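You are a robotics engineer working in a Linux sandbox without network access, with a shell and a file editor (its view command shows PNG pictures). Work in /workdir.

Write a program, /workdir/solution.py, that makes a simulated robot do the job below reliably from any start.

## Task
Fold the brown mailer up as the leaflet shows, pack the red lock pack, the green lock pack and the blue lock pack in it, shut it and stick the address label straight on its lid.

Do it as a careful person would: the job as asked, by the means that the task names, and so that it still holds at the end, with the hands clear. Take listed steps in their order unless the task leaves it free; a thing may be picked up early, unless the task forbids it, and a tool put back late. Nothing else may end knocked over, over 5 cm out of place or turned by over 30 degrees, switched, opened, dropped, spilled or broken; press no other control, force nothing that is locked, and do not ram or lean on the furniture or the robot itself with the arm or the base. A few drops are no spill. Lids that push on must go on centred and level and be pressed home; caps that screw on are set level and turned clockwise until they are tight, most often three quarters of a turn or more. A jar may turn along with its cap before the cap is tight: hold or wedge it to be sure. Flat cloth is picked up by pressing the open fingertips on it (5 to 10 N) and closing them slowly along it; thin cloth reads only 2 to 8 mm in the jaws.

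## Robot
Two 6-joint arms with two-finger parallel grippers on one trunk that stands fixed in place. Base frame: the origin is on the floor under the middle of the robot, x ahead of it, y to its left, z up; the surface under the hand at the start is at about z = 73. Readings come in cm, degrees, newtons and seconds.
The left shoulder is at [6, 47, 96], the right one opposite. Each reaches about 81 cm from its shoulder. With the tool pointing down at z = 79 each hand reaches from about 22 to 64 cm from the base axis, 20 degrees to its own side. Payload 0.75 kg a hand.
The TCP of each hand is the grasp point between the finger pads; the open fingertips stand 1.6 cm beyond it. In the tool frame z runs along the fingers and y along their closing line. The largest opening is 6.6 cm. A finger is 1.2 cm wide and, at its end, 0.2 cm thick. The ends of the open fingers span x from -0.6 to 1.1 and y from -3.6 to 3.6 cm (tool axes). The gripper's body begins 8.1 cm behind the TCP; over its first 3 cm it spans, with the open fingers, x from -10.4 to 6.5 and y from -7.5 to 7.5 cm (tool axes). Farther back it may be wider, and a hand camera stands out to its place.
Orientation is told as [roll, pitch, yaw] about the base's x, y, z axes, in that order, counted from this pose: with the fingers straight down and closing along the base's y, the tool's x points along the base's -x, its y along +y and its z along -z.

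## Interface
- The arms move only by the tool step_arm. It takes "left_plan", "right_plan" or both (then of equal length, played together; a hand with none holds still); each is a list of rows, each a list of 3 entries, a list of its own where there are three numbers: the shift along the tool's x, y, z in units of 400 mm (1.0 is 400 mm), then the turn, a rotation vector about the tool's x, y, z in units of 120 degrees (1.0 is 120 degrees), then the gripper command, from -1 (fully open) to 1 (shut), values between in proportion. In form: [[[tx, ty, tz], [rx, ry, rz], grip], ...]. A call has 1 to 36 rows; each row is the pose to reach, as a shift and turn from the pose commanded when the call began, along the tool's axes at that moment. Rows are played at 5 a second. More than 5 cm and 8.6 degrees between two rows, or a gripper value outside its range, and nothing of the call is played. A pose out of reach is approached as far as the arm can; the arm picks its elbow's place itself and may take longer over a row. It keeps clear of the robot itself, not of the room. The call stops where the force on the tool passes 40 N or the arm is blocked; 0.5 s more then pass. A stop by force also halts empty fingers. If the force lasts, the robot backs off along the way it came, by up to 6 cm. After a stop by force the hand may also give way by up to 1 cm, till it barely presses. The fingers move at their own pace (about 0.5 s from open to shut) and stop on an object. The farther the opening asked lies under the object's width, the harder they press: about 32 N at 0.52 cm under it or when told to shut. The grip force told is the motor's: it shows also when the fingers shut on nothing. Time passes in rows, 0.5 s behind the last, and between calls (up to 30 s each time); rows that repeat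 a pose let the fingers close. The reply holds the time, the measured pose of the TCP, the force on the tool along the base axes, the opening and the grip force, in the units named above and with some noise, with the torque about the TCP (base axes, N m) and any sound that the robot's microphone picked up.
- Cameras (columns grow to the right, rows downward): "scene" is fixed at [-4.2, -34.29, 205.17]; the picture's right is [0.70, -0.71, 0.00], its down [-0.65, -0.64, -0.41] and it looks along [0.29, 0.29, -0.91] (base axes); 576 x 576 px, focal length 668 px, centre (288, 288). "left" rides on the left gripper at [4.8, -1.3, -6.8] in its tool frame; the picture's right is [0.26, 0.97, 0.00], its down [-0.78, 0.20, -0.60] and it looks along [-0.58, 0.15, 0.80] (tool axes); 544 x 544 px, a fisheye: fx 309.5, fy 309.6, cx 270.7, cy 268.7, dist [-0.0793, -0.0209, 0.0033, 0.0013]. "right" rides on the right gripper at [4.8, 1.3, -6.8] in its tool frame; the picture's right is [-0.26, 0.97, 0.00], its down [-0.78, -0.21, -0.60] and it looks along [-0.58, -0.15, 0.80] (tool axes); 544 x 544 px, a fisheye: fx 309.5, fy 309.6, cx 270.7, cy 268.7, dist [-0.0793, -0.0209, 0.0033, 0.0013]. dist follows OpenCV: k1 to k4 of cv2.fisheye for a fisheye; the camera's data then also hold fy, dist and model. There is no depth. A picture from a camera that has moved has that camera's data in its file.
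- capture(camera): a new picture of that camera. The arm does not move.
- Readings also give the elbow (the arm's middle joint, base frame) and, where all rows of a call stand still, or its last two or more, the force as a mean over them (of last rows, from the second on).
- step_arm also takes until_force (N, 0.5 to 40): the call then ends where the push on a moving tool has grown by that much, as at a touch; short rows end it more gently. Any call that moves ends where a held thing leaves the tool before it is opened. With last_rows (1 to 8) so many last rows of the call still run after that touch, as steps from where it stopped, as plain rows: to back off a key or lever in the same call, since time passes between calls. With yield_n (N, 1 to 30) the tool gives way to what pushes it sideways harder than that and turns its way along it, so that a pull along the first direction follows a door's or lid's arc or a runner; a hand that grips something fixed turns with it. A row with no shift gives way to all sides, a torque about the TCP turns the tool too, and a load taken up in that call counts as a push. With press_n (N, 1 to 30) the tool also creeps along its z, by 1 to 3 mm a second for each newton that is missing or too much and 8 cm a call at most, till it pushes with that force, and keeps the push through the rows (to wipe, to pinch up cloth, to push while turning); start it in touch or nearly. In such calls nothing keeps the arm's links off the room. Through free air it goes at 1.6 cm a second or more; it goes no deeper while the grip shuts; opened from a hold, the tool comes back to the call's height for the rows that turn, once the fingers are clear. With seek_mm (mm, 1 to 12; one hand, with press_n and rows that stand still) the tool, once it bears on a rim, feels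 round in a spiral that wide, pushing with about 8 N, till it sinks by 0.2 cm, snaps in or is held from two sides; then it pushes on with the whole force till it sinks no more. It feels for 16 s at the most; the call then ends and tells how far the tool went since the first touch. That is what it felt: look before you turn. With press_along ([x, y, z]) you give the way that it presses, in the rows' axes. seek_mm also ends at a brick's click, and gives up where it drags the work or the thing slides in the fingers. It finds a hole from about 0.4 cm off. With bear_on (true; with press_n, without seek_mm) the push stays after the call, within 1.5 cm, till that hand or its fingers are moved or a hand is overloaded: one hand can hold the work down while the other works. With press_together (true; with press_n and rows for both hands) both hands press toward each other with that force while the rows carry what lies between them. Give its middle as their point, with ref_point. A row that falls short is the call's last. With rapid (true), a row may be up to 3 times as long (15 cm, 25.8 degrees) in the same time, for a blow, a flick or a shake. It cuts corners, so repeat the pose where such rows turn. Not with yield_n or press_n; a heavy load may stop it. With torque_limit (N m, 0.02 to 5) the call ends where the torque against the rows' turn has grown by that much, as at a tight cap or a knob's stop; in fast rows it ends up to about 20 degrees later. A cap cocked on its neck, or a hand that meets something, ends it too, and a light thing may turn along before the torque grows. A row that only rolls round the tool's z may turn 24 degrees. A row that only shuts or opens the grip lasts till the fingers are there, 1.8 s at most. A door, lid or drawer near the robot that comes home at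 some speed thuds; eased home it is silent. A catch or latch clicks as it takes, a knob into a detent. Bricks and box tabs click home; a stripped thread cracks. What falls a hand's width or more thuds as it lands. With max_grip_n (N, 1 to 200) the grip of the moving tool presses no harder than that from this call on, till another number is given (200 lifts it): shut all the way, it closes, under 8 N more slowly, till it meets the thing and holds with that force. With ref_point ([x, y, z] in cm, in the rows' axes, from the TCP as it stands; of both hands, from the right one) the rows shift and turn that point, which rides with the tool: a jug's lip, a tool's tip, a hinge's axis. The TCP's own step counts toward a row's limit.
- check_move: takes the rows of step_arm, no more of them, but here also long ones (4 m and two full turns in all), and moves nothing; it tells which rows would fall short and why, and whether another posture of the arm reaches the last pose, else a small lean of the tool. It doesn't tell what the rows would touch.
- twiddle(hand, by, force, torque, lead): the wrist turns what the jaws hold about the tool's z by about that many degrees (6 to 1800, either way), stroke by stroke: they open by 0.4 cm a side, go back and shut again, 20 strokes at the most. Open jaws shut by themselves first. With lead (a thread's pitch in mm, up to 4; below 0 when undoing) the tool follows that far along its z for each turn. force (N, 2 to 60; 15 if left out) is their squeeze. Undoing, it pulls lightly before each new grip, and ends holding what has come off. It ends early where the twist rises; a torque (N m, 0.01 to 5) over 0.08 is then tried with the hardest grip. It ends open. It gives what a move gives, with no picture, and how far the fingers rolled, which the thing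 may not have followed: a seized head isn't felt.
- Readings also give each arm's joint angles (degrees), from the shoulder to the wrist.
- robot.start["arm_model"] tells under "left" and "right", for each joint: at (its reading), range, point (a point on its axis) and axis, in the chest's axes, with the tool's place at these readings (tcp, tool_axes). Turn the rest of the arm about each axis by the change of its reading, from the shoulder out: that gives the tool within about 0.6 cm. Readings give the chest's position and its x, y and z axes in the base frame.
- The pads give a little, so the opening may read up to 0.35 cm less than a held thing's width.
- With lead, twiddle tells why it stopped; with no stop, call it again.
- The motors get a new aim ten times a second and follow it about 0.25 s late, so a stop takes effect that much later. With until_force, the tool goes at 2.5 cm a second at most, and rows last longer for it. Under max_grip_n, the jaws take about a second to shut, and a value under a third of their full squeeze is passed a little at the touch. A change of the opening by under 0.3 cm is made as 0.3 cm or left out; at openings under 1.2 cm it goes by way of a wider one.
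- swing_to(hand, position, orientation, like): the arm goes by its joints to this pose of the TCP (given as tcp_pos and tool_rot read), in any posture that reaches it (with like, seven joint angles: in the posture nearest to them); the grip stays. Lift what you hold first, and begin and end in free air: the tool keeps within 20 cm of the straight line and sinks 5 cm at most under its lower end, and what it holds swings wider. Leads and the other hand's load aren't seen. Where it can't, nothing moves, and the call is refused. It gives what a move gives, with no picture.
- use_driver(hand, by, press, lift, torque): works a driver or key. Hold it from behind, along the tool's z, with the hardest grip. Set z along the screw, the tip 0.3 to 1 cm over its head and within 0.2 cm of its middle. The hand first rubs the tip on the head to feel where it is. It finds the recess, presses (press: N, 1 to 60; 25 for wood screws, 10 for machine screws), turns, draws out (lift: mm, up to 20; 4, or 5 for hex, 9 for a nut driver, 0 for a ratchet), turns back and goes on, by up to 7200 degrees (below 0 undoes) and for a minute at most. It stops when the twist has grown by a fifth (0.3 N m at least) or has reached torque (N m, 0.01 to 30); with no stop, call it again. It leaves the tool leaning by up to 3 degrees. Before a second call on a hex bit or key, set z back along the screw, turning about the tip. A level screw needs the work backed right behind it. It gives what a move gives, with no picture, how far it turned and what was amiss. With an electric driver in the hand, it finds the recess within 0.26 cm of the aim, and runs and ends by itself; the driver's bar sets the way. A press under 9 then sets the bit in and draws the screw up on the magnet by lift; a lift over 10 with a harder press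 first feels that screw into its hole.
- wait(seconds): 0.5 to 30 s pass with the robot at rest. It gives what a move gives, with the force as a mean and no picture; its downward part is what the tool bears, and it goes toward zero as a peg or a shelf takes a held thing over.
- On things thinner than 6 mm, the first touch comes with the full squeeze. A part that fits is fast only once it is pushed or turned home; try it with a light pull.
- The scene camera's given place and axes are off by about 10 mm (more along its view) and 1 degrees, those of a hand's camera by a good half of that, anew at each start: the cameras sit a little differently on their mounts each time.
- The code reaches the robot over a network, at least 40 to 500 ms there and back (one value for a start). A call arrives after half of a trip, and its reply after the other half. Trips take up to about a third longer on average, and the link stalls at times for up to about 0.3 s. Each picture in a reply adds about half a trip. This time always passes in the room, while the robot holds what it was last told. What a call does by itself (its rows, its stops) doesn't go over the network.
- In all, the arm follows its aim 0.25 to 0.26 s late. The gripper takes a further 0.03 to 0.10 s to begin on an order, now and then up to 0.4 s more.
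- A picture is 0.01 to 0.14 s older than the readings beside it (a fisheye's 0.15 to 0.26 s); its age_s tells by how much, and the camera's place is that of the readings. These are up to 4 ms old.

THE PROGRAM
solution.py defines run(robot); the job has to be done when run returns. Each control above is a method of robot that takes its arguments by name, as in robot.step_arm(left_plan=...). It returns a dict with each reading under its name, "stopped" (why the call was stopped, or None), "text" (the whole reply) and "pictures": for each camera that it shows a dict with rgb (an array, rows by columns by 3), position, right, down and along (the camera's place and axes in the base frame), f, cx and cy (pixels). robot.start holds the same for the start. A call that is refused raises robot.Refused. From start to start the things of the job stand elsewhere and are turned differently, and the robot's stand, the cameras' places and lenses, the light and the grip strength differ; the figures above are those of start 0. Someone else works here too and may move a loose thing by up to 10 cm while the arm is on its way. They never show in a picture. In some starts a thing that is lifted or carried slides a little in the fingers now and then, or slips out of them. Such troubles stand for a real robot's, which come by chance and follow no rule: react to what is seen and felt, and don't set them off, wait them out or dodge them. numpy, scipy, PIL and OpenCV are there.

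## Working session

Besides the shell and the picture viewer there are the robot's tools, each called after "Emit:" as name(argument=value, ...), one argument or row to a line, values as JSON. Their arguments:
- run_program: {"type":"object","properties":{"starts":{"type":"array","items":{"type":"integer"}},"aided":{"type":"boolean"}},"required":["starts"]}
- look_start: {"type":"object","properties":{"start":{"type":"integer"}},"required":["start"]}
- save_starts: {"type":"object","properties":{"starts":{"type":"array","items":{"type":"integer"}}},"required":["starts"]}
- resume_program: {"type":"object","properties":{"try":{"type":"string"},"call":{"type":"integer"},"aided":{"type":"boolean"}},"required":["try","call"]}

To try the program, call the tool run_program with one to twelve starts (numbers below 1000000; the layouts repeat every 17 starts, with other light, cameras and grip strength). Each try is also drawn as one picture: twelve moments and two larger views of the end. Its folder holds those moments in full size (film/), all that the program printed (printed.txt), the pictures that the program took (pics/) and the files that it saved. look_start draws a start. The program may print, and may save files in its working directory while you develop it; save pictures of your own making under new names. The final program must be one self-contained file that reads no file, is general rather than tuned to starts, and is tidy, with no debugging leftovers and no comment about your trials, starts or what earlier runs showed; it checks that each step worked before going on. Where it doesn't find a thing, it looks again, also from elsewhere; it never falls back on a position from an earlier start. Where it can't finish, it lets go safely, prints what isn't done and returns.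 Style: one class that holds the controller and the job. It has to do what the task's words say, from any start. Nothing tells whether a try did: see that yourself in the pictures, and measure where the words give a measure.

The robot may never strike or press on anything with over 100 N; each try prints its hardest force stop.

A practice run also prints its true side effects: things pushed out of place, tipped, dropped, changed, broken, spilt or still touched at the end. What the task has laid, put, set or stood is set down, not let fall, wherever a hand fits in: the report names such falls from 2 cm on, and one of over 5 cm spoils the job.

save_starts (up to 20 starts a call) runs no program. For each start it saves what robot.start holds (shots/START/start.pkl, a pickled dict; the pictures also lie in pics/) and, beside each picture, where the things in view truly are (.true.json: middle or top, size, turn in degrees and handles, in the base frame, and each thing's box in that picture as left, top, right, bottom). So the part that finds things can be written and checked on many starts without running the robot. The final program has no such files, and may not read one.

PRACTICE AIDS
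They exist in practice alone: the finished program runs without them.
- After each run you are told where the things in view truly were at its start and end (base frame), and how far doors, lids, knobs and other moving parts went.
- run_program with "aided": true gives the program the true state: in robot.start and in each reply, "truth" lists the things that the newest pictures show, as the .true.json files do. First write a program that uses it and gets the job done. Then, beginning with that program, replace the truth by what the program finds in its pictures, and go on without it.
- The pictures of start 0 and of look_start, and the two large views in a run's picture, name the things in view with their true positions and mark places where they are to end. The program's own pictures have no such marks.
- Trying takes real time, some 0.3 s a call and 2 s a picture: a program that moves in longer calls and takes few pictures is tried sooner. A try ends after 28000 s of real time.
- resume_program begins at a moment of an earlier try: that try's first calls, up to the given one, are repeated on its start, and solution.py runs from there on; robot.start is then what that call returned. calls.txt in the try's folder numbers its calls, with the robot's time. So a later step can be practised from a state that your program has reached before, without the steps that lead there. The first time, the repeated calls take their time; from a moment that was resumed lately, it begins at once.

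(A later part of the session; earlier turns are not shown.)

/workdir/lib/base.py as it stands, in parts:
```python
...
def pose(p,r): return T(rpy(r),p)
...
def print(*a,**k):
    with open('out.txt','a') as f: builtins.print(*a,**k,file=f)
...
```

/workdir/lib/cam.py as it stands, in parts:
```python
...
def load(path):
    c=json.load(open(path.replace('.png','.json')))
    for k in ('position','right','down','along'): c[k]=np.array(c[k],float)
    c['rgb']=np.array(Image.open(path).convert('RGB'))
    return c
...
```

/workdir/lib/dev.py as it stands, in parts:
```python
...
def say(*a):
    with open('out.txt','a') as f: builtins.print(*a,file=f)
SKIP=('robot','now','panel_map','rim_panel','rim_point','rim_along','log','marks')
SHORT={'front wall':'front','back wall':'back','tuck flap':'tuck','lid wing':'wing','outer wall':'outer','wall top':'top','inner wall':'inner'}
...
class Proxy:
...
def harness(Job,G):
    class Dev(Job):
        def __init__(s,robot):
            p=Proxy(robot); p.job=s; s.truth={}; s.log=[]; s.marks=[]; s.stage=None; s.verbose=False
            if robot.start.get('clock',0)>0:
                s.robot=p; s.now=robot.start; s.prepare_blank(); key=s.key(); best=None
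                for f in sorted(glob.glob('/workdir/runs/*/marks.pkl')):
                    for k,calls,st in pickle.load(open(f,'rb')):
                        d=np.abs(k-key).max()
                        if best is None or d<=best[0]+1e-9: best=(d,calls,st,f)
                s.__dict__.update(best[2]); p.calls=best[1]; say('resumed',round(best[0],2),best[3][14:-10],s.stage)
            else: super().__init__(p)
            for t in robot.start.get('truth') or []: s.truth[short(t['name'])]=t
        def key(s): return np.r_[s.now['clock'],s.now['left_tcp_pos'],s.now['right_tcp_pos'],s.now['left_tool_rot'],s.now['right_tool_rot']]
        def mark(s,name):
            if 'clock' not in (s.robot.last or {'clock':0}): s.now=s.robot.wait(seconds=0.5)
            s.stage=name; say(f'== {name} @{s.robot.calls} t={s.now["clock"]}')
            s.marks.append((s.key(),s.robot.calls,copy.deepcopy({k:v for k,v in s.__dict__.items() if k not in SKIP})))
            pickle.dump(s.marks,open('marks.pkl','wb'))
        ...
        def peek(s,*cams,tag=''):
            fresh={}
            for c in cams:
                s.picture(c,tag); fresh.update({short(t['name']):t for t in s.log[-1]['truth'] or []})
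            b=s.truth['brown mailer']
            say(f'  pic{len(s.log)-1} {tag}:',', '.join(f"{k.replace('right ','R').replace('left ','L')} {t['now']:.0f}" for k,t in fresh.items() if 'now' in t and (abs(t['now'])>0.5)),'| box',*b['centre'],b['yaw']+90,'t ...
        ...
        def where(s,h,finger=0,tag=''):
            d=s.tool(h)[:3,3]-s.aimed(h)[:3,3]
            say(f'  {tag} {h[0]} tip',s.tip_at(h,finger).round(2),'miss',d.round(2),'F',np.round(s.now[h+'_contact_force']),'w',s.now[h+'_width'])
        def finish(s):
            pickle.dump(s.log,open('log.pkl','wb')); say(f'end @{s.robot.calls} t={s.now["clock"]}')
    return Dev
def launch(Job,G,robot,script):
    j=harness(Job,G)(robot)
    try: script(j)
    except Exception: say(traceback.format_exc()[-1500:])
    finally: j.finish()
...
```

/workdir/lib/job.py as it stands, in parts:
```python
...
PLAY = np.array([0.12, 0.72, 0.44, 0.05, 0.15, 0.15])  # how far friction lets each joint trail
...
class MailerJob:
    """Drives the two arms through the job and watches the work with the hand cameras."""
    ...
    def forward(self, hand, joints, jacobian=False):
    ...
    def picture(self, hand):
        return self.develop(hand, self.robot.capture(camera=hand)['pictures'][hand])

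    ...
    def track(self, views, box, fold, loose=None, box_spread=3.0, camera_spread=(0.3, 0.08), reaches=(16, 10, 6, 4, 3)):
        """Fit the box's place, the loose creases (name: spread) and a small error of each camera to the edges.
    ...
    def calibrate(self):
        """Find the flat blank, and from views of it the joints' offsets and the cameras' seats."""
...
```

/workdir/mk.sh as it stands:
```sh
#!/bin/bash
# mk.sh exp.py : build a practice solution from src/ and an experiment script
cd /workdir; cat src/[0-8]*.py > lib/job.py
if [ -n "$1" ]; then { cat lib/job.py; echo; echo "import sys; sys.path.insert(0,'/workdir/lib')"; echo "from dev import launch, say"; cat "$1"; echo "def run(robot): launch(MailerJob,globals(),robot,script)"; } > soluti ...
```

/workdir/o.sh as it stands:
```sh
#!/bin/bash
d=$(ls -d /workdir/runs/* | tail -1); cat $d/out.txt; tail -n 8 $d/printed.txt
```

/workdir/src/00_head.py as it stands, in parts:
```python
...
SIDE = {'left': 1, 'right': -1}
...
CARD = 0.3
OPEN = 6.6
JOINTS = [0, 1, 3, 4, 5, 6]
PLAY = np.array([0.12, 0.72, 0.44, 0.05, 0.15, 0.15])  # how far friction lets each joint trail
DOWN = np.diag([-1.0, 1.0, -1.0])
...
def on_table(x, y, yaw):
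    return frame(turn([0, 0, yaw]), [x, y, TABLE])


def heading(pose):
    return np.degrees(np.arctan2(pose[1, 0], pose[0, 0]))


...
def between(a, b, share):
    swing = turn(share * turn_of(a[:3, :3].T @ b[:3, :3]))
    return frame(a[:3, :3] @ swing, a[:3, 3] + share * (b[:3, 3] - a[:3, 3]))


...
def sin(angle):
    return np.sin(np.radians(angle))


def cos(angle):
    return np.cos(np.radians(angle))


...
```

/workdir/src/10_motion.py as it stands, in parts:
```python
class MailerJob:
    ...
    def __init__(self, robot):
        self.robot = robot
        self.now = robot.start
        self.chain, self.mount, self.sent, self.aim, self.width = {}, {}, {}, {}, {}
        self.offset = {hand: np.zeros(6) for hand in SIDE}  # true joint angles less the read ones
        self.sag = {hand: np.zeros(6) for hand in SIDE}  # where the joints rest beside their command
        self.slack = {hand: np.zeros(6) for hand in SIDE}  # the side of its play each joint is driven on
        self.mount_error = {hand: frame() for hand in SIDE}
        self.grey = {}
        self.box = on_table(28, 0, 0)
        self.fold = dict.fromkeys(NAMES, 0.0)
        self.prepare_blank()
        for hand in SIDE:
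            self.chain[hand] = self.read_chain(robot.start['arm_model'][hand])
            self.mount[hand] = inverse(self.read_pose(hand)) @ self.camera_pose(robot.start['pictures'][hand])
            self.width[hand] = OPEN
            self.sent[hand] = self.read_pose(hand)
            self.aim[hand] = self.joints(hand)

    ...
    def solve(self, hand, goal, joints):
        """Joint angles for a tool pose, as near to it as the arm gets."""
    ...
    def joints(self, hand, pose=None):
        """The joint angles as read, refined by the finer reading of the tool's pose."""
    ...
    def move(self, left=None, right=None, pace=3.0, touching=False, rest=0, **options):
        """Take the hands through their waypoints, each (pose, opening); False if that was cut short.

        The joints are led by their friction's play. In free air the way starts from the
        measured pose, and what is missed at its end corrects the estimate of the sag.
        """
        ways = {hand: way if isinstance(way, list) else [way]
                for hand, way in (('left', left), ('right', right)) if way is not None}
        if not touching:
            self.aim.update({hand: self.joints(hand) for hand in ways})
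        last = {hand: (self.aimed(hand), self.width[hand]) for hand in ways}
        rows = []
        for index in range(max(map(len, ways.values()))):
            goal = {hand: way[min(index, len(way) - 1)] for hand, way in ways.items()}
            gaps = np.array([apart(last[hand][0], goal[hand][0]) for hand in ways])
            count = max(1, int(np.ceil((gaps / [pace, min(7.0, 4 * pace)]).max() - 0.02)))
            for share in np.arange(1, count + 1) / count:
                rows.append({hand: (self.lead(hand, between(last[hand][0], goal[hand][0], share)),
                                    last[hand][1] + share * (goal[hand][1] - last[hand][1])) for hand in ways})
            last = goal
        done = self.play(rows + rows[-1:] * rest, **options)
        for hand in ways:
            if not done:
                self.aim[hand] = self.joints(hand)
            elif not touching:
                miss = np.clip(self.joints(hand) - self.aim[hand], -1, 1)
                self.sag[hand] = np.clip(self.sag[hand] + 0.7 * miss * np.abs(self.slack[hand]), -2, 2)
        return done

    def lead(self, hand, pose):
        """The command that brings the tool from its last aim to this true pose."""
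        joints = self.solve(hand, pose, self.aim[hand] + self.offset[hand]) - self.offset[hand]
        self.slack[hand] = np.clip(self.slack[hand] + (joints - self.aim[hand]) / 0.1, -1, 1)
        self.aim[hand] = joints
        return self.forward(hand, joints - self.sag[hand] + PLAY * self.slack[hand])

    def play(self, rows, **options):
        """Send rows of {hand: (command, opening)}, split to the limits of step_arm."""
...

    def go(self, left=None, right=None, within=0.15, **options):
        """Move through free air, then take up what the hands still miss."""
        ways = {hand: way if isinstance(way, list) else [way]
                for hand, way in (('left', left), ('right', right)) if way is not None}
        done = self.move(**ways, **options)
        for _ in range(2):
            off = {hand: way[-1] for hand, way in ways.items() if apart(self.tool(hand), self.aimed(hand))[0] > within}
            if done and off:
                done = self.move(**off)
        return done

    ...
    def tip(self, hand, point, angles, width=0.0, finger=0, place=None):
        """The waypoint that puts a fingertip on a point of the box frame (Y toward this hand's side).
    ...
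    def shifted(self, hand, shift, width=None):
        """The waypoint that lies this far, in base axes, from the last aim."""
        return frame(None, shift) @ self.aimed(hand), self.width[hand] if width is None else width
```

```bash
cd /workdir; ./o.sh
```

```text
== cal @0 t=0.0
True [28.71 -3.52] -13.575436897733729 [28.7, -3.6, 73.1] -13.0
left [-1.04  0.59 -0.69  2.96 -0.1   0.04] [-0.21  0.09 -0.01] [ 0.51 -0.04  0.15]
right [-0.29 -0.   -0.17  2.28 -1.11 -0.33] [-0.33  0.09 -0.  ] [0.1  0.38 0.2 ]
== touch @16 t=20.5
  above l tip [-0.96  4.09  2.92] miss [ 0.06  0.07 -0.08] F [-4.  6.  0.] w 0.0
  0.9 l tip [-0.95  4.01  1.  ] miss [ 0.05 -0.    0.1 ] F [-2.  2.  5.] w 0.0
  press l tip [-0.71  3.75  0.22] miss [ 0.23 -0.3   0.52] F [-5.  9. 12.] w 0.0
  up l tip [-1.07  3.95  2.91] miss [-0.07 -0.02 -0.09] F [ 5. -8. -7.] w 0.0
  above l tip [-0.05  4.    2.86] miss [-0.04  0.01 -0.14] F [ 3. -5. -7.] w 0.0
  0.9 l tip [0.34 3.71 1.31] miss [ 0.25 -0.35  0.41] F [-5.  6.  4.] w 0.0
  press l tip [0.24 3.77 0.06] miss [ 0.17 -0.27  0.36] F [-1.  2.  4.] w 0.0
  up l tip [-0.24  4.07  2.94] miss [-0.21  0.13 -0.06] F [ 6. -8. -7.] w 0.0
  above l tip [2.   3.99 3.  ] miss [ 0.01 -0.01 -0.  ] F [-6. 12.  2.] w 0.0
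  0.9 l tip [1.96 4.34 0.92] miss [0.04 0.33 0.02] F [ 1. -1.  3.] w 0.0
  press l tip [ 2.09  4.07 -0.03] miss [0.1  0.04 0.27] F [-6. 13.  9.] w 0.0
  up l tip [2.02 4.16 2.29] miss [ 0.06  0.13 -0.72] F [ 1. -1. -6.] w 0.0
  above r tip [-0.91  3.94  3.01] miss [0.1  0.03 0.01] F [-2. -5.  4.] w 0.0
  0.9 r tip [-0.93  4.    1.09] miss [ 0.06 -0.02  0.18] F [-1. -2.  4.] w 0.0
  press r tip [-0.98  3.63  0.42] miss [0.1  0.34 0.71] F [ -4. -10.  17.] w 0.0
   !39 [56.1] right hand out of reach, approached as far as the arm can: row 1 (row 1: the arm would meet the robot's body; short by 2.4 cm and 0.0 degrees)
  up r tip [-0.98  3.54  0.44] miss [0. 0. 0.] F [ -4. -10.  17.] w 0.0
  above r tip [-0.03  4.07  2.64] miss [-0.04 -0.06 -0.35] F [ 5.  8. -7.] w 0.0
  0.9 r tip [0.05 4.11 0.69] miss [ 0.02 -0.12 -0.21] F [-3. -4.  5.] w 0.0
  press r tip [0.35 3.59 0.27] miss [0.42 0.3  0.56] F [-4. -8. 13.] w 0.0
  up r tip [0.14 4.   2.93] miss [ 0.12 -0.05 -0.08] F [ 4.  7. -8.] w 0.0
  above r tip [1.94 3.98 2.88] miss [-0.05  0.04 -0.12] F [ 8. 11. -5.] w 0.0
  0.9 r tip [1.96 4.29 1.01] miss [-0.11 -0.28  0.11] F [1. 1. 3.] w 0.0
  press r tip [2.05 4.03 0.18] miss [ 0.04 -0.04  0.48] F [ -7. -11.  17.] w 0.0
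  up r tip [2.01 4.1  2.67] miss [-0.01 -0.09 -0.33] F [ 4.  6. -6.] w 0.0
end @51 t=72.8
```

```bash
cd /workdir; python3 - <<'E'
s=open('lib/dev.py').read()
s=s.replace("SKIP=('robot','now',","SKIP=('trace','robot','now',")
s=s.replace("s.log=[]; s.marks=[]","s.log=[]; s.trace=[]; s.marks=[]")
s=s.replace("        def key(s):","""        def play(s,rows,**kw):
            if s.verbose:
                cmd={}
                for h in rows[0]:
                    q=s.joints(h); cmd[h]=[]
                    for r in rows: q=s.solve(h,r[h][0],q); cmd[h].append(q)
            ok=super().play(rows,**kw)
            if s.verbose: s.trace.append(dict(ok=ok,cmd=cmd,q={h:s.joints(h) for h in cmd},aim=dict(s.aim),sag=dict(s.sag),slack=dict(s.slack),F={h:s.now[h+'_contact_force']+s.now[h+'_torque'] for h in cmd}))
            return ok
        def key(s):""")
s=s.replace("pickle.dump(s.log,open('log.pkl','wb'));","pickle.dump(s.log,open('log.pkl','wb')); pickle.dump(s.trace,open('trace.pkl','wb'));")
open('lib/dev.py','w').write(s)
E
cat > exp/e2.py <<'E'
def script(j):
    j.verbose=True; P=on_table(0,0,0); rng=np.random.default_rng(2)
    for pt,an in (([33,17,7],[0,-25,90]),([36,13,7],[35,0,0]),([42,14,7],[0,0,0]),([48,15,7],[20,0,0]),([30,17,7],[-10,-10,90]),([34,22,7],[15,0,0]),([38,13,7],[50,0,0])):
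        for d in ([0,0,0],[0,0,0],[0,0,-2],[0,0,-2.5],[0,-1,-2.5],[0,-1,0],[1,0,0],[1,0,-1],[1,0,-.6]):
            j.move(**{h:j.tip(h,np.add(pt,d),an,place=P) for h in SIDE})
        j.play([{h:(j.sent[h],0) for h in SIDE}]*15)
E
./mk.sh exp/e2.py
```

```text
(no output)
```

Emit:
run_program(
  starts=[4,6],
  aided=true,
)

```text
start 4: the program ran to its end; ended at 103 s after 70 calls; force stops 0; side effects: none; picture: runs/013_start4/film.png
truly, at the start (base frame, cm): brown mailer middle [28.7, -3.6, 73.1], turned -103.0 degrees; red lock pack middle [26.3, 26.7, 74.0], turned -96.0 degrees; brown mailer inside top [29.1, -3.6, 73.3], turned -103.0 degrees; green lock pack middle [37.5, 25.1, 74.0], turned 89.0 degrees; blue lock pack middle [45.9, 14.7, 74.0], turned -88.0 degrees; address label middle [49.5, -35.0, 80.5], turned -111.0 degrees; brown mailer left inner wall middle [33.1, 15.4, 73.1], turned to 0.0 degrees (shut 90.0, open 0.0); brown mailer left wall top middle [32.3, 12.0, 73.1], turned to 0.0 degrees (shut 90.0, open 0.0); brown mailer left back ear middle [40.0, 5.7, 73.1], turned to 0.0 degrees (shut 90.0, open 0.0); brown mailer left outer wall middle [31.5, 8.6, 73.1], turned to -0.0 degrees (shut 90.0, open 0.0); brown mailer right back ear middle [34.7, -16.9, 73.1], turned to 0.0 degrees (shut 90.0, open 0.0); brown mailer left lid wing middle [48.6, 2.6, 73.1], turned to 0.0 degrees (shut 90.0, open 0.0); brown mailer right outer wall middle [25.8, -15.7, 73.1], turned to -0.0 degrees (shut 90.0, open 0.0); brown mailer right wall top middle [25.0, -19.1, 73.1], turned to 0.0 degrees (shut 90.0, open 0.0); brown mailer back wall middle [37.5, -5.6, 73.1], turned to -0.0 degrees (shut 90.0, open 0.0); brown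 mailer right inner wall middle [24.3, -22.5, 73.1], turned to 0.0 degrees (shut 90.0, open 0.0)
truly, at the end (base frame, cm): brown mailer middle [28.7, -3.6, 73.1], turned -103.0 degrees; red lock pack middle [26.3, 26.7, 74.0], turned -96.0 degrees; brown mailer inside top [29.1, -3.6, 73.3], turned -103.0 degrees; green lock pack middle [37.5, 25.1, 74.0], turned 89.0 degrees; blue lock pack middle [45.9, 14.7, 74.0], turned -88.0 degrees; address label middle [49.5, -35.0, 80.5], turned -111.0 degrees; brown mailer right lid wing middle [43.8, -17.9, 73.1], turned to 0.0 degrees (shut 90.0, open 0.0); brown mailer right back ear middle [34.7, -16.9, 73.1], turned to 0.0 degrees (shut 90.0, open 0.0); brown mailer left inner wall middle [33.1, 15.4, 73.1], turned to 0.0 degrees (shut 90.0, open 0.0); brown mailer left wall top middle [32.3, 12.0, 73.1], turned to 0.0 degrees (shut 90.0, open 0.0); brown mailer left back ear middle [40.0, 5.7, 73.1], turned to 0.0 degrees (shut 90.0, open 0.0); brown mailer back wall middle [37.5, -5.6, 73.1], turned to -0.0 degrees (shut 90.0, open 0.0); brown mailer lid middle [46.2, -7.6, 73.1], turned to -0.0 degrees (shut 90.0, open 0.0); brown mailer left outer wall middle [31.5, 8.6, 73.1], turned to -0.0 degrees (shut 90.0, open 0.0); brown mailer right outer wall middle [25.8, -15.7, 73.1], turned to -0.0 degrees (shut 90.0, open 0.0); brown mailer left lid wing middle [48.6, 2.6, 73.1], turned to 0.0 degrees (shut 90.0, open 0.0)
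truly, parts that move: brown mailer left inner wall turns from 90 (shut) to 0 (open) degrees: 0 at the start, 0 to 0 on the way, 0 at the end; brown mailer left wall top turns from 90 (shut) to 0 (open) degrees: 0 at the start, 0 to 0 on the way, 0 at the end; brown mailer left back ear turns from 90 (shut) to 0 (open) degrees: 0 at the start, 0 to 0 on the way, 0 at the end; brown mailer left outer wall turns from 90 (shut) to 0 (open) degrees: -0 at the start, -0 to -0 on the way, -0 at the end; brown mailer right back ear turns from 90 (shut) to 0 (open) degrees: 0 at the start, 0 to 0 on the way, 0 at the end; brown mailer left lid wing turns from 90 (shut) to 0 (open) degrees: 0 at the start, 0 to 0 on the way, 0 at the end; brown mailer right outer wall turns from 90 (shut) to 0 (open) degrees: -0 at the start, -0 to -0 on the way, -0 at the end; brown mailer right wall top turns from 90 (shut) to 0 (open) degrees: 0 at the start, 0 to 0 on the way, 0 at the end

start 6: the program ran to its end; ended at 116 s after 70 calls; force stops 2, the hardest at 40 N; side effects: none; picture: runs/013_start6/film.png
truly, at the start (base frame, cm): brown mailer middle [27.4, -3.2, 73.1], turned -96.0 degrees; red lock pack middle [33.2, 27.2, 74.0], turned -103.0 degrees; brown mailer inside top [27.8, -3.2, 73.3], turned -96.0 degrees; green lock pack middle [59.7, 28.5, 74.0], turned 35.0 degrees; blue lock pack middle [52.0, 14.5, 74.0], turned 54.0 degrees; address label middle [33.4, -31.8, 80.5], turned -90.0 degrees; brown mailer left inner wall middle [29.3, 16.1, 73.1], turned to 0.0 degrees (shut 90.0, open 0.0); brown mailer left wall top middle [28.9, 12.7, 73.1], turned to 0.0 degrees (shut 90.0, open 0.0); brown mailer right back ear middle [35.2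, -15.6, 73.1], turned to 0.0 degrees (shut 90.0, open 0.0); brown mailer left back ear middle [37.4, 7.5, 73.1], turned to 0.0 degrees (shut 90.0, open 0.0); brown mailer left outer wall middle [28.6, 9.2, 73.1], turned to -0.0 degrees (shut 90.0, open 0.0); brown mailer back wall middle [36.4, -4.1, 73.1], turned to -0.0 degrees (shut 90.0, open 0.0); brown mailer right outer wall middle [26.2, -15.7, 73.1], turned to -0.0 degrees (shut 90.0, open 0.0); brown mailer right wall top middle [25.9, -19.1, 73.1], turned to 0.0 degrees (shut 90.0, open 0.0); brown mailer right lid wing middle [44.3, -15.4, 73.1], turned to 0.0 degrees (shut 90.0, open 0.0); brown mailer lid middle [45.3, -4.9, 73.1], turned to -0.0 degrees (shut 90.0, open 0.0)
truly, at the end (base frame, cm): brown mailer middle [27.4, -3.2, 73.1], turned -96.0 degrees; red lock pack middle [33.2, 27.2, 74.0], turned -103.0 degrees; brown mailer inside top [27.8, -3.2, 73.3], turned -96.0 degrees; green lock pack middle [59.7, 28.5, 74.0], turned 35.0 degrees; blue lock pack middle [52.0, 14.5, 74.0], turned 54.0 degrees; address label middle [33.4, -31.8, 80.5], turned -90.0 degrees; brown mailer right back ear middle [35.2, -15.6, 73.1], turned to 0.0 degrees (shut 90.0, open 0.0); brown mailer right lid wing middle [44.3, -15.4, 73.1], turned to 0.0 degrees (shut 90.0, open 0.0); brown mailer left back ear middle [37.4, 7.5, 73.1], turned to 0.0 degrees (shut 90.0, open 0.0); brown mailer left inner wall middle [29.3, 16.1, 73.1], turned to 0.0 degrees (shut 90.0, open 0.0); brown mailer left wall top middle [28.9, 12.7, 73.1], turned to 0.0 degrees (shut 90.0, open 0.0); brown mailer back wall middle [36.4, -4.1, 73.1], turned to -0.0 degrees (shut 90.0, open 0.0); brown mailer left outer wall middle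 [28.6, 9.2, 73.1], turned to -0.0 degrees (shut 90.0, open 0.0); brown mailer lid middle [45.3, -4.9, 73.1], turned to -0.0 degrees (shut 90.0, open 0.0); brown mailer left lid wing middle [46.3, 5.5, 73.1], turned to 0.0 degrees (shut 90.0, open 0.0); brown mailer right outer wall middle [26.2, -15.7, 73.1], turned to -0.0 degrees (shut 90.0, open 0.0)
truly, parts that move: brown mailer left inner wall turns from 90 (shut) to 0 (open) degrees: 0 at the start, 0 to 0 on the way, 0 at the end; brown mailer left wall top turns from 90 (shut) to 0 (open) degrees: 0 at the start, 0 to 0 on the way, 0 at the end; brown mailer right back ear turns from 90 (shut) to 0 (open) degrees: 0 at the start, 0 to 0 on the way, 0 at the end; brown mailer left back ear turns from 90 (shut) to 0 (open) degrees: 0 at the start, 0 to 0 on the way, 0 at the end; brown mailer left outer wall turns from 90 (shut) to 0 (open) degrees: -0 at the start, -0 to -0 on the way, -0 at the end; brown mailer back wall turns from 90 (shut) to 0 (open) degrees: -0 at the start, -0 to -0 on the way, -0 at the end; brown mailer right outer wall turns from 90 (shut) to 0 (open) degrees: -0 at the start, -0 to -0 on the way, -0 at the end; brown mailer right wall top turns from 90 (shut) to 0 (open) degrees: 0 at the start, 0 to 0 on the way, 0 at the end
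```

```bash
cd /workdir; ./o.sh; python3 - <<'E'
import pickle,numpy as np,glob
np.set_printoptions(precision=2,suppress=True,linewidth=200)
T=pickle.load(open('runs/013_start4/trace.pkl','rb'))
for i,t in enumerate(T[:40]):
    h='left'; print(i,len(t['cmd'][h]),'q-cmd',t['q'][h]-t['cmd'][h][-1],'sl',t['slack'][h].round(1),'miss',t['q'][h]-t['aim'][h])
E
```

```text
   !63 [104.2] stopped in row 1 (right hand): the force on the tool passed its limit at 40 N (the readings are from after the stop); the commanded pose is now the measured one
   !64 [105.7] stopped in row 1 (right hand): the force on the tool passed its limit at 40 N (the readings are from after the stop); the commanded pose is now the measured one
end @70 t=115.6
0 14 q-cmd [-0.31 -0.64 -0.52 -0.58  0.56 -0.01] sl [ 1.  1.  1.  1. -1. -1.] miss [-0.19  0.08 -0.08 -0.53  0.41 -0.16]
1 1 q-cmd [-0.33  0.07 -0.36 -0.69  0.31  0.22] sl [ 1.   0.2  1.   1.  -1.   0.6] miss [-0.08  0.14  0.14 -0.27 -0.13  0.43]
2 1 q-cmd [-0.45 -0.89 -0.22 -0.9   0.21  0.47] sl [ 1.  1.  1.  1. -1. -1.] miss [-0.14 -0.24  0.18 -0.29 -0.14  0.24]
3 1 q-cmd [-0.51 -0.74  0.39 -1.07  0.39  0.48] sl [ 1.   1.  -0.3  1.  -1.  -1. ] miss [-0.11  0.08  0.06 -0.26  0.14  0.08]
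4 1 q-cmd [-0.17 -0.63  0.29 -0.74  0.01  0.46] sl [ 1.  1. -1. -1. -1.  1.] miss [ 0.31  0.13 -0.33  0.15 -0.33  0.3 ]
5 1 q-cmd [-0.33  0.98  0.07 -0.28  0.06 -0.04] sl [-1. -1. -1. -1.  1.  1.] miss [-0.3   0.21 -0.32  0.51  0.25 -0.41]
6 1 q-cmd [-0.32  0.81  0.05 -0.03  0.08 -0.52] sl [-1.  -0.9 -1.  -1.   1.  -1. ] miss [-0.08 -0.05 -0.11  0.4   0.1  -0.9 ]
7 1 q-cmd [-0.49 -0.37 -0.82 -1.05  0.42  0.49] sl [-0.2  1.   1.   1.  -1.  -1. ] miss [-0.09  0.19 -0.03 -0.8   0.06  0.74]
8 1 q-cmd [-0.31  0.96 -0.37 -0.77  0.1   0.48] sl [ 0.8 -1.   0.6  1.   1.   0.6] miss [ 0.21 -0.05  0.25  0.04  0.    0.45]
9 15 q-cmd [-0.32  0.87 -0.41 -0.92  0.25  0.55] sl [ 0.8 -1.   0.6  1.   1.   0.6] miss [ 0.2  -0.14  0.21 -0.1   0.15  0.52]
10 13 q-cmd [-0.03 -0.56  0.42 -0.33 -0.17  0.07] sl [ 1.  1. -1.  1. -1.  1.] miss [ 0.4  -0.1   0.26  0.45 -0.57 -0.08]
11 1 q-cmd [ 0.31 -0.53  0.34 -0.29 -0.45  0.44] sl [-1.  1. -1. -1.  1.  1.] miss [ 0.22  0.   -0.01  0.07 -0.15  0.34]
12 1 q-cmd [ 0.05 -0.56 -0.2  -0.29  0.03  0.24] sl [-1.   1.  -0.1  1.  -1.  -1. ] miss [-0.19 -0.03 -0.12  0.13  0.14 -0.39]
13 1 q-cmd [-0.06 -0.62 -0.52 -0.64  0.05  0.54] sl [ 0.9  1.   1.   1.  -1.  -1. ] miss [ 0.06 -0.07  0.02 -0.31  0.06  0.18]
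14 1 q-cmd [ 0.23 -0.69  0.63 -0.02 -0.22 -0.01] sl [ 1.  1. -1. -1. -1.  1.] miss [ 0.32 -0.09  0.28  0.42 -0.25 -0.19]
15 1 q-cmd [ 0.18  1.15  0.36  0.16 -0.23 -0.19] sl [-1. -1. -1. -1.  1.  1.] miss [-0.19  0.37 -0.19  0.3   0.22 -0.24]
16 1 q-cmd [ 0.04  0.93  0.63  0.07 -0.49  0.29] sl [-1. -1. -1. -1.  1. -1.] miss [-0.19 -0.11  0.21  0.01 -0.19  0.12]
17 1 q-cmd [-0.29 -0.87  0.67  0.51 -0.28 -0.67] sl [ 0.9  1.  -1.   1.  -1.  -1. ] miss [-0.16 -0.4   0.11  0.54 -0.15 -0.93]
18 1 q-cmd [ 0.01  0.68  0.54 -0.41 -0.45  0.35] sl [ 1.  -0.9 -1.  -1.   1.   1. ] miss [ 0.26  0.04 -0.1  -0.86  0.08  1.05]
19 15 q-cmd [ 0.    0.46  0.44 -0.22 -0.39  0.08] sl [ 1.  -0.9 -1.  -1.   1.   1. ] miss [ 0.24 -0.18 -0.2  -0.67  0.14  0.78]
20 6 q-cmd [-0.19 -0.97  1.22 -0.   -0.74 -0.2 ] sl [ 1.  1. -1. -1.  1.  1.] miss [-0.13 -0.24  0.66  0.15 -0.26 -0.2 ]
21 1 q-cmd [-0.21 -0.57  0.66 -0.31 -0.29 -0.06] sl [ 1.  1. -1. -1.  1.  1.] miss [-0.06  0.33 -0.36 -0.26  0.37  0.07]
22 1 q-cmd [-0.2  -0.7  -0.13 -0.42  0.17  0.17] sl [ 1.   1.   1.   1.  -1.   0.3] miss [-0.   -0.04 -0.02 -0.09  0.27  0.15]
23 1 q-cmd [-0.18 -0.62 -0.07 -0.49  0.18  0.4 ] sl [ 1.  1.  1.  1. -1. -1.] miss [ 0.01  0.07  0.05 -0.1   0.09  0.16]
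24 1 q-cmd [ 0.04 -0.75  0.86 -0.55 -0.04  0.32] sl [ 1.  1. -1.  1.  1.  1.] miss [ 0.22 -0.1   0.07 -0.09  0.11  0.27]
25 1 q-cmd [ 0.08  0.98  0.54 -0.28  0.05  0.3 ] sl [-1. -1. -1.  1.  1. -1.] miss [-0.13  0.25 -0.3   0.24  0.13 -0.24]
26 1 q-cmd [-0.2   0.97  0.21 -0.02  0.13  0.24] sl [-1.  -1.  -0.2 -1.   0.8 -1. ] miss [-0.32  0.07 -0.06  0.24  0.08 -0.13]
27 1 q-cmd [-0.21 -0.76 -0.04 -0.23  0.11 -0.01] sl [ 1.   1.   1.  -1.  -1.   0.3] miss [ 0.13 -0.26  0.22 -0.14 -0.25 -0.1 ]
28 1 q-cmd [-0.15  0.45  0.48 -0.18 -0.09 -0.14] sl [-0.3 -0.3 -1.   0.4  1.   1. ] miss [-0.05  0.2  -0.29  0.09  0.03 -0.1 ]
29 15 q-cmd [-0.16  0.35  0.41 -0.17 -0.06 -0.16] sl [-0.3 -0.3 -1.   0.4  1.   1. ] miss [-0.07  0.1  -0.36  0.1   0.05 -0.12]
30 3 q-cmd [-0.27 -0.37 -0.04 -0.58  0.21  0.11] sl [-1.  1.  1.  1. -1. -1.] miss [-0.25  0.26  0.27 -0.32  0.   -0.09]
31 1 q-cmd [-0.13  1.34  0.55 -0.26  0.19 -0.02] sl [ 1.  -1.  -1.   1.  -1.  -0.1] miss [ 0.3   0.35 -0.21  0.23 -0.02 -0.02]
32 1 q-cmd [-0.13 -0.64 -0.44 -0.17  0.62  0.03] sl [-1.  1.  1.  1. -1. -1.] miss [-0.14 -0.43 -0.17  0.16  0.42 -0.1 ]
33 1 q-cmd [-0.29 -0.54 -0.44 -0.14  0.48  0.19] sl [ 0.4  1.   1.   1.  -1.  -1. ] miss [-0.03 -0.03 -0.05  0.08 -0.01  0.13]
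34 1 q-cmd [-0.16 -0.59  0.36  0.    0.27 -0.07] sl [ 1.  1. -1. -1.  1.  1.] miss [ 0.18 -0.06 -0.09  0.06  0.09  0.08]
35 1 q-cmd [-0.16  1.35  0.08  0.09  0.21 -0.55] sl [-0.8 -1.  -1.  -1.   1.   1. ] miss [-0.17  0.48 -0.31  0.1  -0.04 -0.46]
36 1 q-cmd [-0.31 -0.01  0.42  0.07 -0.12 -0.19] sl [-1.   0.4 -1.  -1.   1.  -1. ] miss [-0.25 -0.21  0.24  0.02 -0.34 -0.07]
37 1 q-cmd [-0.41 -0.18  0.02 -0.03  0.57 -0.21] sl [ 1.   1.  -0.9  1.  -1.  -1. ] miss [ 0.06  0.12 -0.29 -0.    0.29 -0.05]
38 1 q-cmd [-0.28  1.38 -0.39  0.19  0.11 -0.43] sl [ 0.4 -1.   1.  -0.5  0.8  1. ] miss [ 0.08  0.16  0.33  0.14 -0.11  0.07]
39 15 q-cmd [-0.26  1.18 -0.17  0.18  0.05 -0.31] sl [ 0.4 -1.   1.  -0.5  0.8  1. ] miss [ 0.1  -0.05  0.55  0.13 -0.17  0.19]
```

```bash
cd /workdir; cat > tmp/t2.py <<'E'
import sys; sys.path.insert(0,'/workdir/lib')
from job import *; import pickle
np.set_printoptions(precision=2,suppress=True,linewidth=200)
class R: start=pickle.load(open('/workdir/shots/4/start.pkl','rb'))
j=MailerJob(R); D=[]
for run in ('013_start4','013_start6'):
    T=pickle.load(open(f'runs/{run}/trace.pkl','rb'))[:50 if '6' in run[-1] else 70]
    for h in SIDE:
        rows=[]
        for t in T:
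            M,J=j.forward(h,t['q'][h],True); Jw=J[:3]+np.cross(J[3:].T,-12*M[:3,2]).T
            rows.append((t['cmd'][h],t['q'][h],-Jw[2]/50,J[:3]*np.pi/180,t['q'][h]-t['aim'][h]))
        D.append(rows)
        print(run,h,'achieved rms',np.sqrt(np.mean([(r[3]@r[4])**2 for r in rows],0)))
def sim(rows,f,fl,g,b,gain=0):
    y=rows[0][1].copy(); out=[]; b=b.copy()
    for cmd,q,tau,J,_ in rows:
        w=f+fl*np.abs(tau); 
        for c in cmd: y=np.clip(y,c+b+g*tau-w,c+b+g*tau+w)
        at=np.abs(np.abs(y-(c+b+g*tau))-w)<1e-6
        out.append(q-y); b+=gain*(q-y)*at; y=q.copy()
    return np.array(out)[1:]
def res(x): return np.concatenate([sim(r,x[:6],x[6:12],x[12:18],x[18+6*k:24+6*k]).ravel() for k,r in enumerate(D)]+[x[6:18]*0.3])
r=least_squares(res,np.r_[PLAY,np.zeros(36)]); x=r.x; print(x.reshape(-1,6)); print('tau',np.array([q[2] for q in D[0]])[::10])
for gain in (0,0.1,0.2,0.3,0.5,0.7):
    for own in (1,0):
        E=[]
        for k,rows in enumerate(D):
            e=sim(rows,x[:6],x[6:12],x[12:18],x[18+6*k:24+6*k] if own else x[18:].reshape(-1,6).mean(0),gain); E+=[r[3]@a for r,a in zip(rows[1:],e)]
        print(gain,own,np.sqrt(np.mean(np.square(E),0)),np.abs(E).max(0),e.std(0))
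E
python3 tmp/t2.py
```

```text
013_start4 left achieved rms [0.12 0.12 0.14]
013_start4 right achieved rms [0.11 0.1  0.13]
013_start6 left achieved rms [0.14 0.12 0.18]
013_start6 right achieved rms [0.1  0.1  0.12]
[[ 0.15  0.35  0.4   0.26  0.22  0.13]
 [-0.    0.54  0.23 -1.33 -0.09 -0.  ]
 [ 0.    1.06  0.13 -2.65  0.44  0.  ]
 [-0.05 -0.71 -0.02 -0.43 -0.01  0.22]
 [ 0.01 -0.71  0.07  0.23  0.11 -0.12]
 [-0.   -0.57 -0.16 -0.26  0.06  0.1 ]
 [-0.03 -0.69 -0.03  0.31  0.05 -0.26]]
tau [[-0.    0.73  0.43 -0.03  0.   -0.  ]
 [-0.    0.8   0.44 -0.05 -0.02 -0.  ]
 [ 0.    0.98  0.52 -0.   -0.    0.  ]
 [-0.    1.    0.54 -0.04  0.01 -0.  ]
 [-0.    0.7   0.44  0.    0.04 -0.  ]
 [-0.    0.71  0.43 -0.02  0.01 -0.  ]
 [-0.    0.79  0.39 -0.06 -0.08 -0.  ]]
0 1 [0.11 0.11 0.11] [0.31 0.5  0.4 ] [0.14 0.17 0.22 0.29 0.23 0.4 ]
0 0 [0.11 0.12 0.11] [0.41 0.55 0.44] [0.14 0.17 0.22 0.32 0.23 0.41]
0.1 1 [0.1  0.11 0.11] [0.29 0.49 0.41] [0.14 0.18 0.22 0.29 0.23 0.39]
0.1 0 [0.1  0.12 0.11] [0.32 0.49 0.42] [0.14 0.17 0.22 0.33 0.23 0.41]
0.2 1 [0.1  0.12 0.12] [0.28 0.46 0.45] [0.14 0.18 0.23 0.29 0.23 0.38]
0.2 0 [0.1  0.12 0.12] [0.28 0.46 0.45] [0.14 0.18 0.23 0.32 0.23 0.4 ]
0.3 1 [0.1  0.11 0.12] [0.3  0.44 0.48] [0.13 0.18 0.23 0.3  0.24 0.38]
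0.3 0 [0.1  0.11 0.12] [0.29 0.44 0.48] [0.13 0.18 0.23 0.31 0.24 0.39]
0.5 1 [0.1  0.11 0.12] [0.41 0.44 0.53] [0.13 0.19 0.24 0.31 0.24 0.38]
0.5 0 [0.11 0.11 0.12] [0.41 0.44 0.53] [0.13 0.19 0.24 0.32 0.24 0.39]
0.7 1 [0.11 0.12 0.13] [0.45 0.47 0.56] [0.13 0.19 0.25 0.32 0.25 0.4 ]
0.7 0 [0.11 0.12 0.13] [0.45 0.47 0.56] [0.13 0.19 0.25 0.33 0.25 0.4 ]
```

```bash
cd /workdir; python3 - <<'E'
s=open('src/10_motion.py').read()
s=s.replace("""        return self.forward(hand, joints - self.sag[hand] + PLAY * self.slack[hand])""",
"""        lever = np.linalg.norm((pose[:3, 3] - 12 * pose[:3, 2] - self.chain[hand]['points'][1])[:2]) / 50
        shoulder = np.eye(6)[1] * (lever - 0.8)  # the shoulder sags and sticks more, the farther the arm reaches
        return self.forward(hand, joints - self.sag[hand] - shoulder + (PLAY + 0.55 * shoulder) * self.slack[hand])""")
s=s.replace("self.sag = {hand: np.zeros(6) for hand in SIDE}","self.sag = {hand: 0.2 * np.eye(6)[1] for hand in SIDE}")
s=s.replace("0.7 * miss * np.abs","0.25 * miss * np.abs").replace("within=0.15","within=0.25")
open('src/10_motion.py','w').write(s)
s=open('src/00_head.py').read()
s=s.replace("[0.12, 0.72, 0.44, 0.05, 0.15, 0.15]","[0.14, 0.76, 0.48, 0.15, 0.2, 0.13]")
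open('src/00_head.py','w').write(s)
E
cat > exp/common.py <<'E'
P0=on_table(0,0,0)
def park(j,*hands):
    j.move(**{h:j.tip(h,[33,20,19],[0,10,0],OPEN,place=P0) for h in hands or SIDE},pace=4,rest=1)
def look(j,hands=('left','right'),loose=None,tag=''):
    V=[j.picture(h,tag) for h in hands]
    j.box,j.fold,_,e=j.track(V,j.box,j.fold,loose)
    b=j.truth['brown mailer']
    say('  look',j.box[:2,3],round(heading(j.box),1),'true',b['centre'][:2],b['yaw']+90,'good',e['good'].sum(),len(e['good']),{k:(round(j.fold[k]),j.truth.get(k,{}).get('now')) for k in loose or {}})
def hold(j,h,pt,an=(0,-25,90),width=OPEN,above=5,depth=0.8):
    j.move(**{h:[j.tip(h,[*pt,above],an,width),j.tip(h,[*pt,1.5],an,width)]})
    j.move(**{h:j.tip(h,[*pt,CARD-depth],an,width)},pace=1,touching=True); j.where(h,tag='hold')
def drag(j,h,pt,goal,an=(0,-25,90),width=OPEN,depth=0.8):
    start=j.box
    j.move(**{h:[j.tip(h,[*pt,CARD-depth],an,width,place=between(start,goal,t)) for t in (0.33,0.67,1)]},pace=1,touching=True); j.box=goal; j.where(h,tag='dragged')
def rise(j,h,dz=4):
    j.move(**{h:j.shifted(h,[0,0,dz])},touching=True)
E
cat > exp/e3.py <<'E'
def script(j):
    if j.stage is None:
        j.calibrate(); j.mark('cal'); park(j)
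        hold(j,'left',[3,4]); drag(j,'left',[3,4],on_table(29,-2,0)); rise(j,'left'); park(j); look(j)
        j.mark('placed')
    hold(j,'left',[0,4])
    h='right'
    def P(a,r,Y=10.2,dz=0,an=(12,-20,90)): return j.tip(h,[5.9+r*cos(a),Y,r*sin(a)+dz],an,OPEN,-1)
    j.go(right=[P(0,17.6,dz=6),P(0,17.6,dz=1.2)]); j.where(h,-1,'above')
    j.move(right=P(0,17.6,dz=-0.25),pace=0.7,touching=True); j.where(h,-1,'planted')
    j.move(right=P(0,16.0,dz=-0.25),pace=0.5,touching=True); j.where(h,-1,'pushed'); j.peek('right',tag='pushed')
    for a in (5,15,30,45,60):
        j.move(right=P(a,16.0),pace=1,touching=True); j.where(h,-1,a); j.peek('right',tag=a)
    j.move(right=P(55,20),pace=1,touching=True); j.peek('right','left','scene',tag='off')
E
cat > mk.sh <<'E'
#!/bin/bash
# mk.sh exp.py : build a practice solution from src/ and an experiment script
cd /workdir; cat src/[0-8]*.py > lib/job.py
if [ -n "$1" ]; then { cat lib/job.py; echo; echo "import sys; sys.path.insert(0,'/workdir/lib')"; echo "from dev import launch, say"; cat exp/common.py "$1"; echo "def run(robot): launch(MailerJob,globals(),robot,script)"; } > solution.py; python3 -m py_compile solution.py; fi
E
./mk.sh exp/e3.py
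```

```text
(no output)
```

Emit:
run_program(
  starts=[4],
  aided=true,
)

```text
start 4: the program ran to its end; ended at 67 s after 47 calls; force stops 0; side effects: order box is still touched; picture: runs/014_start4/film.png
truly, at the start (base frame, cm): brown mailer middle [28.7, -3.6, 73.1], turned -103.0 degrees; red lock pack middle [26.3, 26.7, 74.0], turned -96.0 degrees; brown mailer inside top [29.1, -3.6, 73.3], turned -103.0 degrees; green lock pack middle [37.5, 25.1, 74.0], turned 89.0 degrees; blue lock pack middle [45.9, 14.7, 74.0], turned -88.0 degrees; address label middle [49.5, -35.0, 80.5], turned -111.0 degrees; brown mailer left inner wall middle [33.1, 15.4, 73.1], turned to 0.0 degrees (shut 90.0, open 0.0); brown mailer left wall top middle [32.3, 12.0, 73.1], turned to 0.0 degrees (shut 90.0, open 0.0); brown mailer left back ear middle [40.0, 5.7, 73.1], turned to 0.0 degrees (shut 90.0, open 0.0); brown mailer left outer wall middle [31.5, 8.6, 73.1], turned to -0.0 degrees (shut 90.0, open 0.0); brown mailer right back ear middle [34.7, -16.9, 73.1], turned to 0.0 degrees (shut 90.0, open 0.0); brown mailer left lid wing middle [48.6, 2.6, 73.1], turned to 0.0 degrees (shut 90.0, open 0.0); brown mailer right outer wall middle [25.8, -15.7, 73.1], turned to -0.0 degrees (shut 90.0, open 0.0); brown mailer right wall top middle [25.0, -19.1, 73.1], turned to 0.0 degrees (shut 90.0, open 0.0); brown mailer back wall middle [37.5, -5.6, 73.1], turned to -0.0 degrees (shut 90.0, open 0.0); brown mailer right inner wall middle [24.3, -22.5, 73.1], turned to 0.0 degrees (shut 90.0, open 0.0)
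truly, at the end (base frame, cm): brown mailer middle [28.3, -3.1, 73.1], turned -102.0 degrees; red lock pack middle [26.3, 26.7, 74.0], turned -96.0 degrees; brown mailer inside top [28.7, -3.2, 73.3], turned -102.0 degrees; green lock pack middle [37.5, 25.1, 74.0], turned 89.0 degrees; blue lock pack middle [45.9, 14.7, 74.0], turned -88.0 degrees; address label middle [49.5, -35.0, 80.5], turned -111.0 degrees; brown mailer left outer wall middle [31.0, 9.1, 73.1], turned to 0.0 degrees (shut 90.0, open 0.0); brown mailer back wall middle [37.2, -5.0, 73.2], turned to -0.0 degrees (shut 90.0, open 0.0); brown mailer front wall middle [19.5, -1.2, 73.2], turned to 0.1 degrees (shut 90.0, open 0.0); brown mailer left back ear middle [39.5, 6.3, 73.2], turned to 0.0 degrees (shut 90.0, open 0.0); brown mailer left wall top middle [31.7, 12.5, 73.2], turned to -0.0 degrees (shut 90.0, open 0.0); brown mailer left front ear middle [22.1, 10.2, 73.2], turned to 0.0 degrees (shut 90.0, open 0.0); brown mailer left inner wall middle [32.5, 15.9, 73.2], turned to -0.0 degrees (shut 90.0, open 0.0); brown mailer right outer wall middle [25.6, -15.3, 73.2], turned to 0.0 degrees (shut 90.0, open 0.0); brown mailer lid middle [45.8, -6.9, 73.2], turned to -0.0 degrees (shut 90.0, open 0.0); brown mailer right lid wing middle [43.7, -17.2, 73.2], turned to 0.1 degrees (shut 90.0, open 0.0)
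truly, parts that move: brown mailer left inner wall turns from 90 (shut) to 0 (open) degrees: 0 at the start, 0 to 0 on the way, -0 at the end; brown mailer left wall top turns from 90 (shut) to 0 (open) degrees: 0 at the start, 0 to 0 on the way, -0 at the end; brown mailer left back ear turns from 90 (shut) to 0 (open) degrees: 0 at the start, 0 to 0 on the way, 0 at the end; brown mailer left outer wall turns from 90 (shut) to 0 (open) degrees: -0 at the start, -0 to -0 on the way, 0 at the end; brown mailer right back ear turns from 90 (shut) to 0 (open) degrees: 0 at the start, 0 to 0.2 on the way, 0.2 at the end; brown mailer left lid wing turns from 90 (shut) to 0 (open) degrees: 0 at the start, 0 to 0 on the way, 0 at the end; brown mailer right outer wall turns from 90 (shut) to 0 (open) degrees: -0 at the start, -0 to -0 on the way, 0 at the end; brown mailer right wall top turns from 90 (shut) to 0 (open) degrees: 0 at the start, 0 to 0 on the way, 0 at the end
```

```bash
cd /workdir; ./o.sh; python3 lib/view.py - "range(12,len(L))" 5 320
```

```text
== cal @16 t=20.8
  hold l tip [3.41 3.91 0.24] miss [ 0.37 -0.17  0.74] F [-5. 12. 17.] w 6.6
  dragged l tip [3.47 3.81 0.27] miss [ 0.44 -0.17  0.77] F [ 6. -8.  1.] w 6.6
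  look [28.99 -2.14] -9.0 true [28.0, -2.5] -13.0 good 41 185 {}
== placed @25 t=38.9
  hold l tip [0.32 3.7  0.26] miss [ 0.26 -0.34  0.75] F [-5. 10. 17.] w 6.6
  above r tip [23.48 10.09  1.23] miss [0.01 0.11 0.03] F [6. 2. 0.] w 6.6
  planted r tip [23.52 10.21  0.18] miss [0.1  0.02 0.44] F [-12.  -8.  16.] w 6.46
  pushed r tip [22.65 10.42  0.15] miss [ 0.68 -0.33  0.35] F [14.  6. -2.] w 6.6
  pic12 pushed:  | box 28.3 -3.0 73.1 -12.0 tilt 0
  5 r tip [21.81 10.37  1.1 ] miss [-0.05 -0.17 -0.28] F [ 9.  5. -6.] w 6.6
  pic13 5:  | box 28.3 -3.1 73.1 -12.0 tilt 0
  15 r tip [21.36 10.28  4.  ] miss [-0.01 -0.1  -0.13] F [12.  6. -6.] w 6.6
  pic14 15:  | box 28.3 -3.1 73.1 -12.0 tilt 0
  30 r tip [19.82 10.16  7.85] miss [ 0.08  0.01 -0.15] F [12.  6. -5.] w 6.6
  pic15 30:  | box 28.3 -3.1 73.1 -12.0 tilt 0
  45 r tip [17.24 10.35 11.22] miss [ 0.01 -0.16 -0.09] F [ 9.  6. -5.] w 6.6
  pic16 45:  | box 28.3 -3.1 73.1 -12.0 tilt 0
  60 r tip [14.11 10.17 13.92] miss [ 0.21 -0.01  0.05] F [10.  7. -3.] w 6.6
  pic17 60:  | box 28.3 -3.1 73.1 -12.0 tilt 0
  pic20 off:  | box 28.3 -3.1 73.1 -12.0 tilt 0
end @47 t=65.9
```

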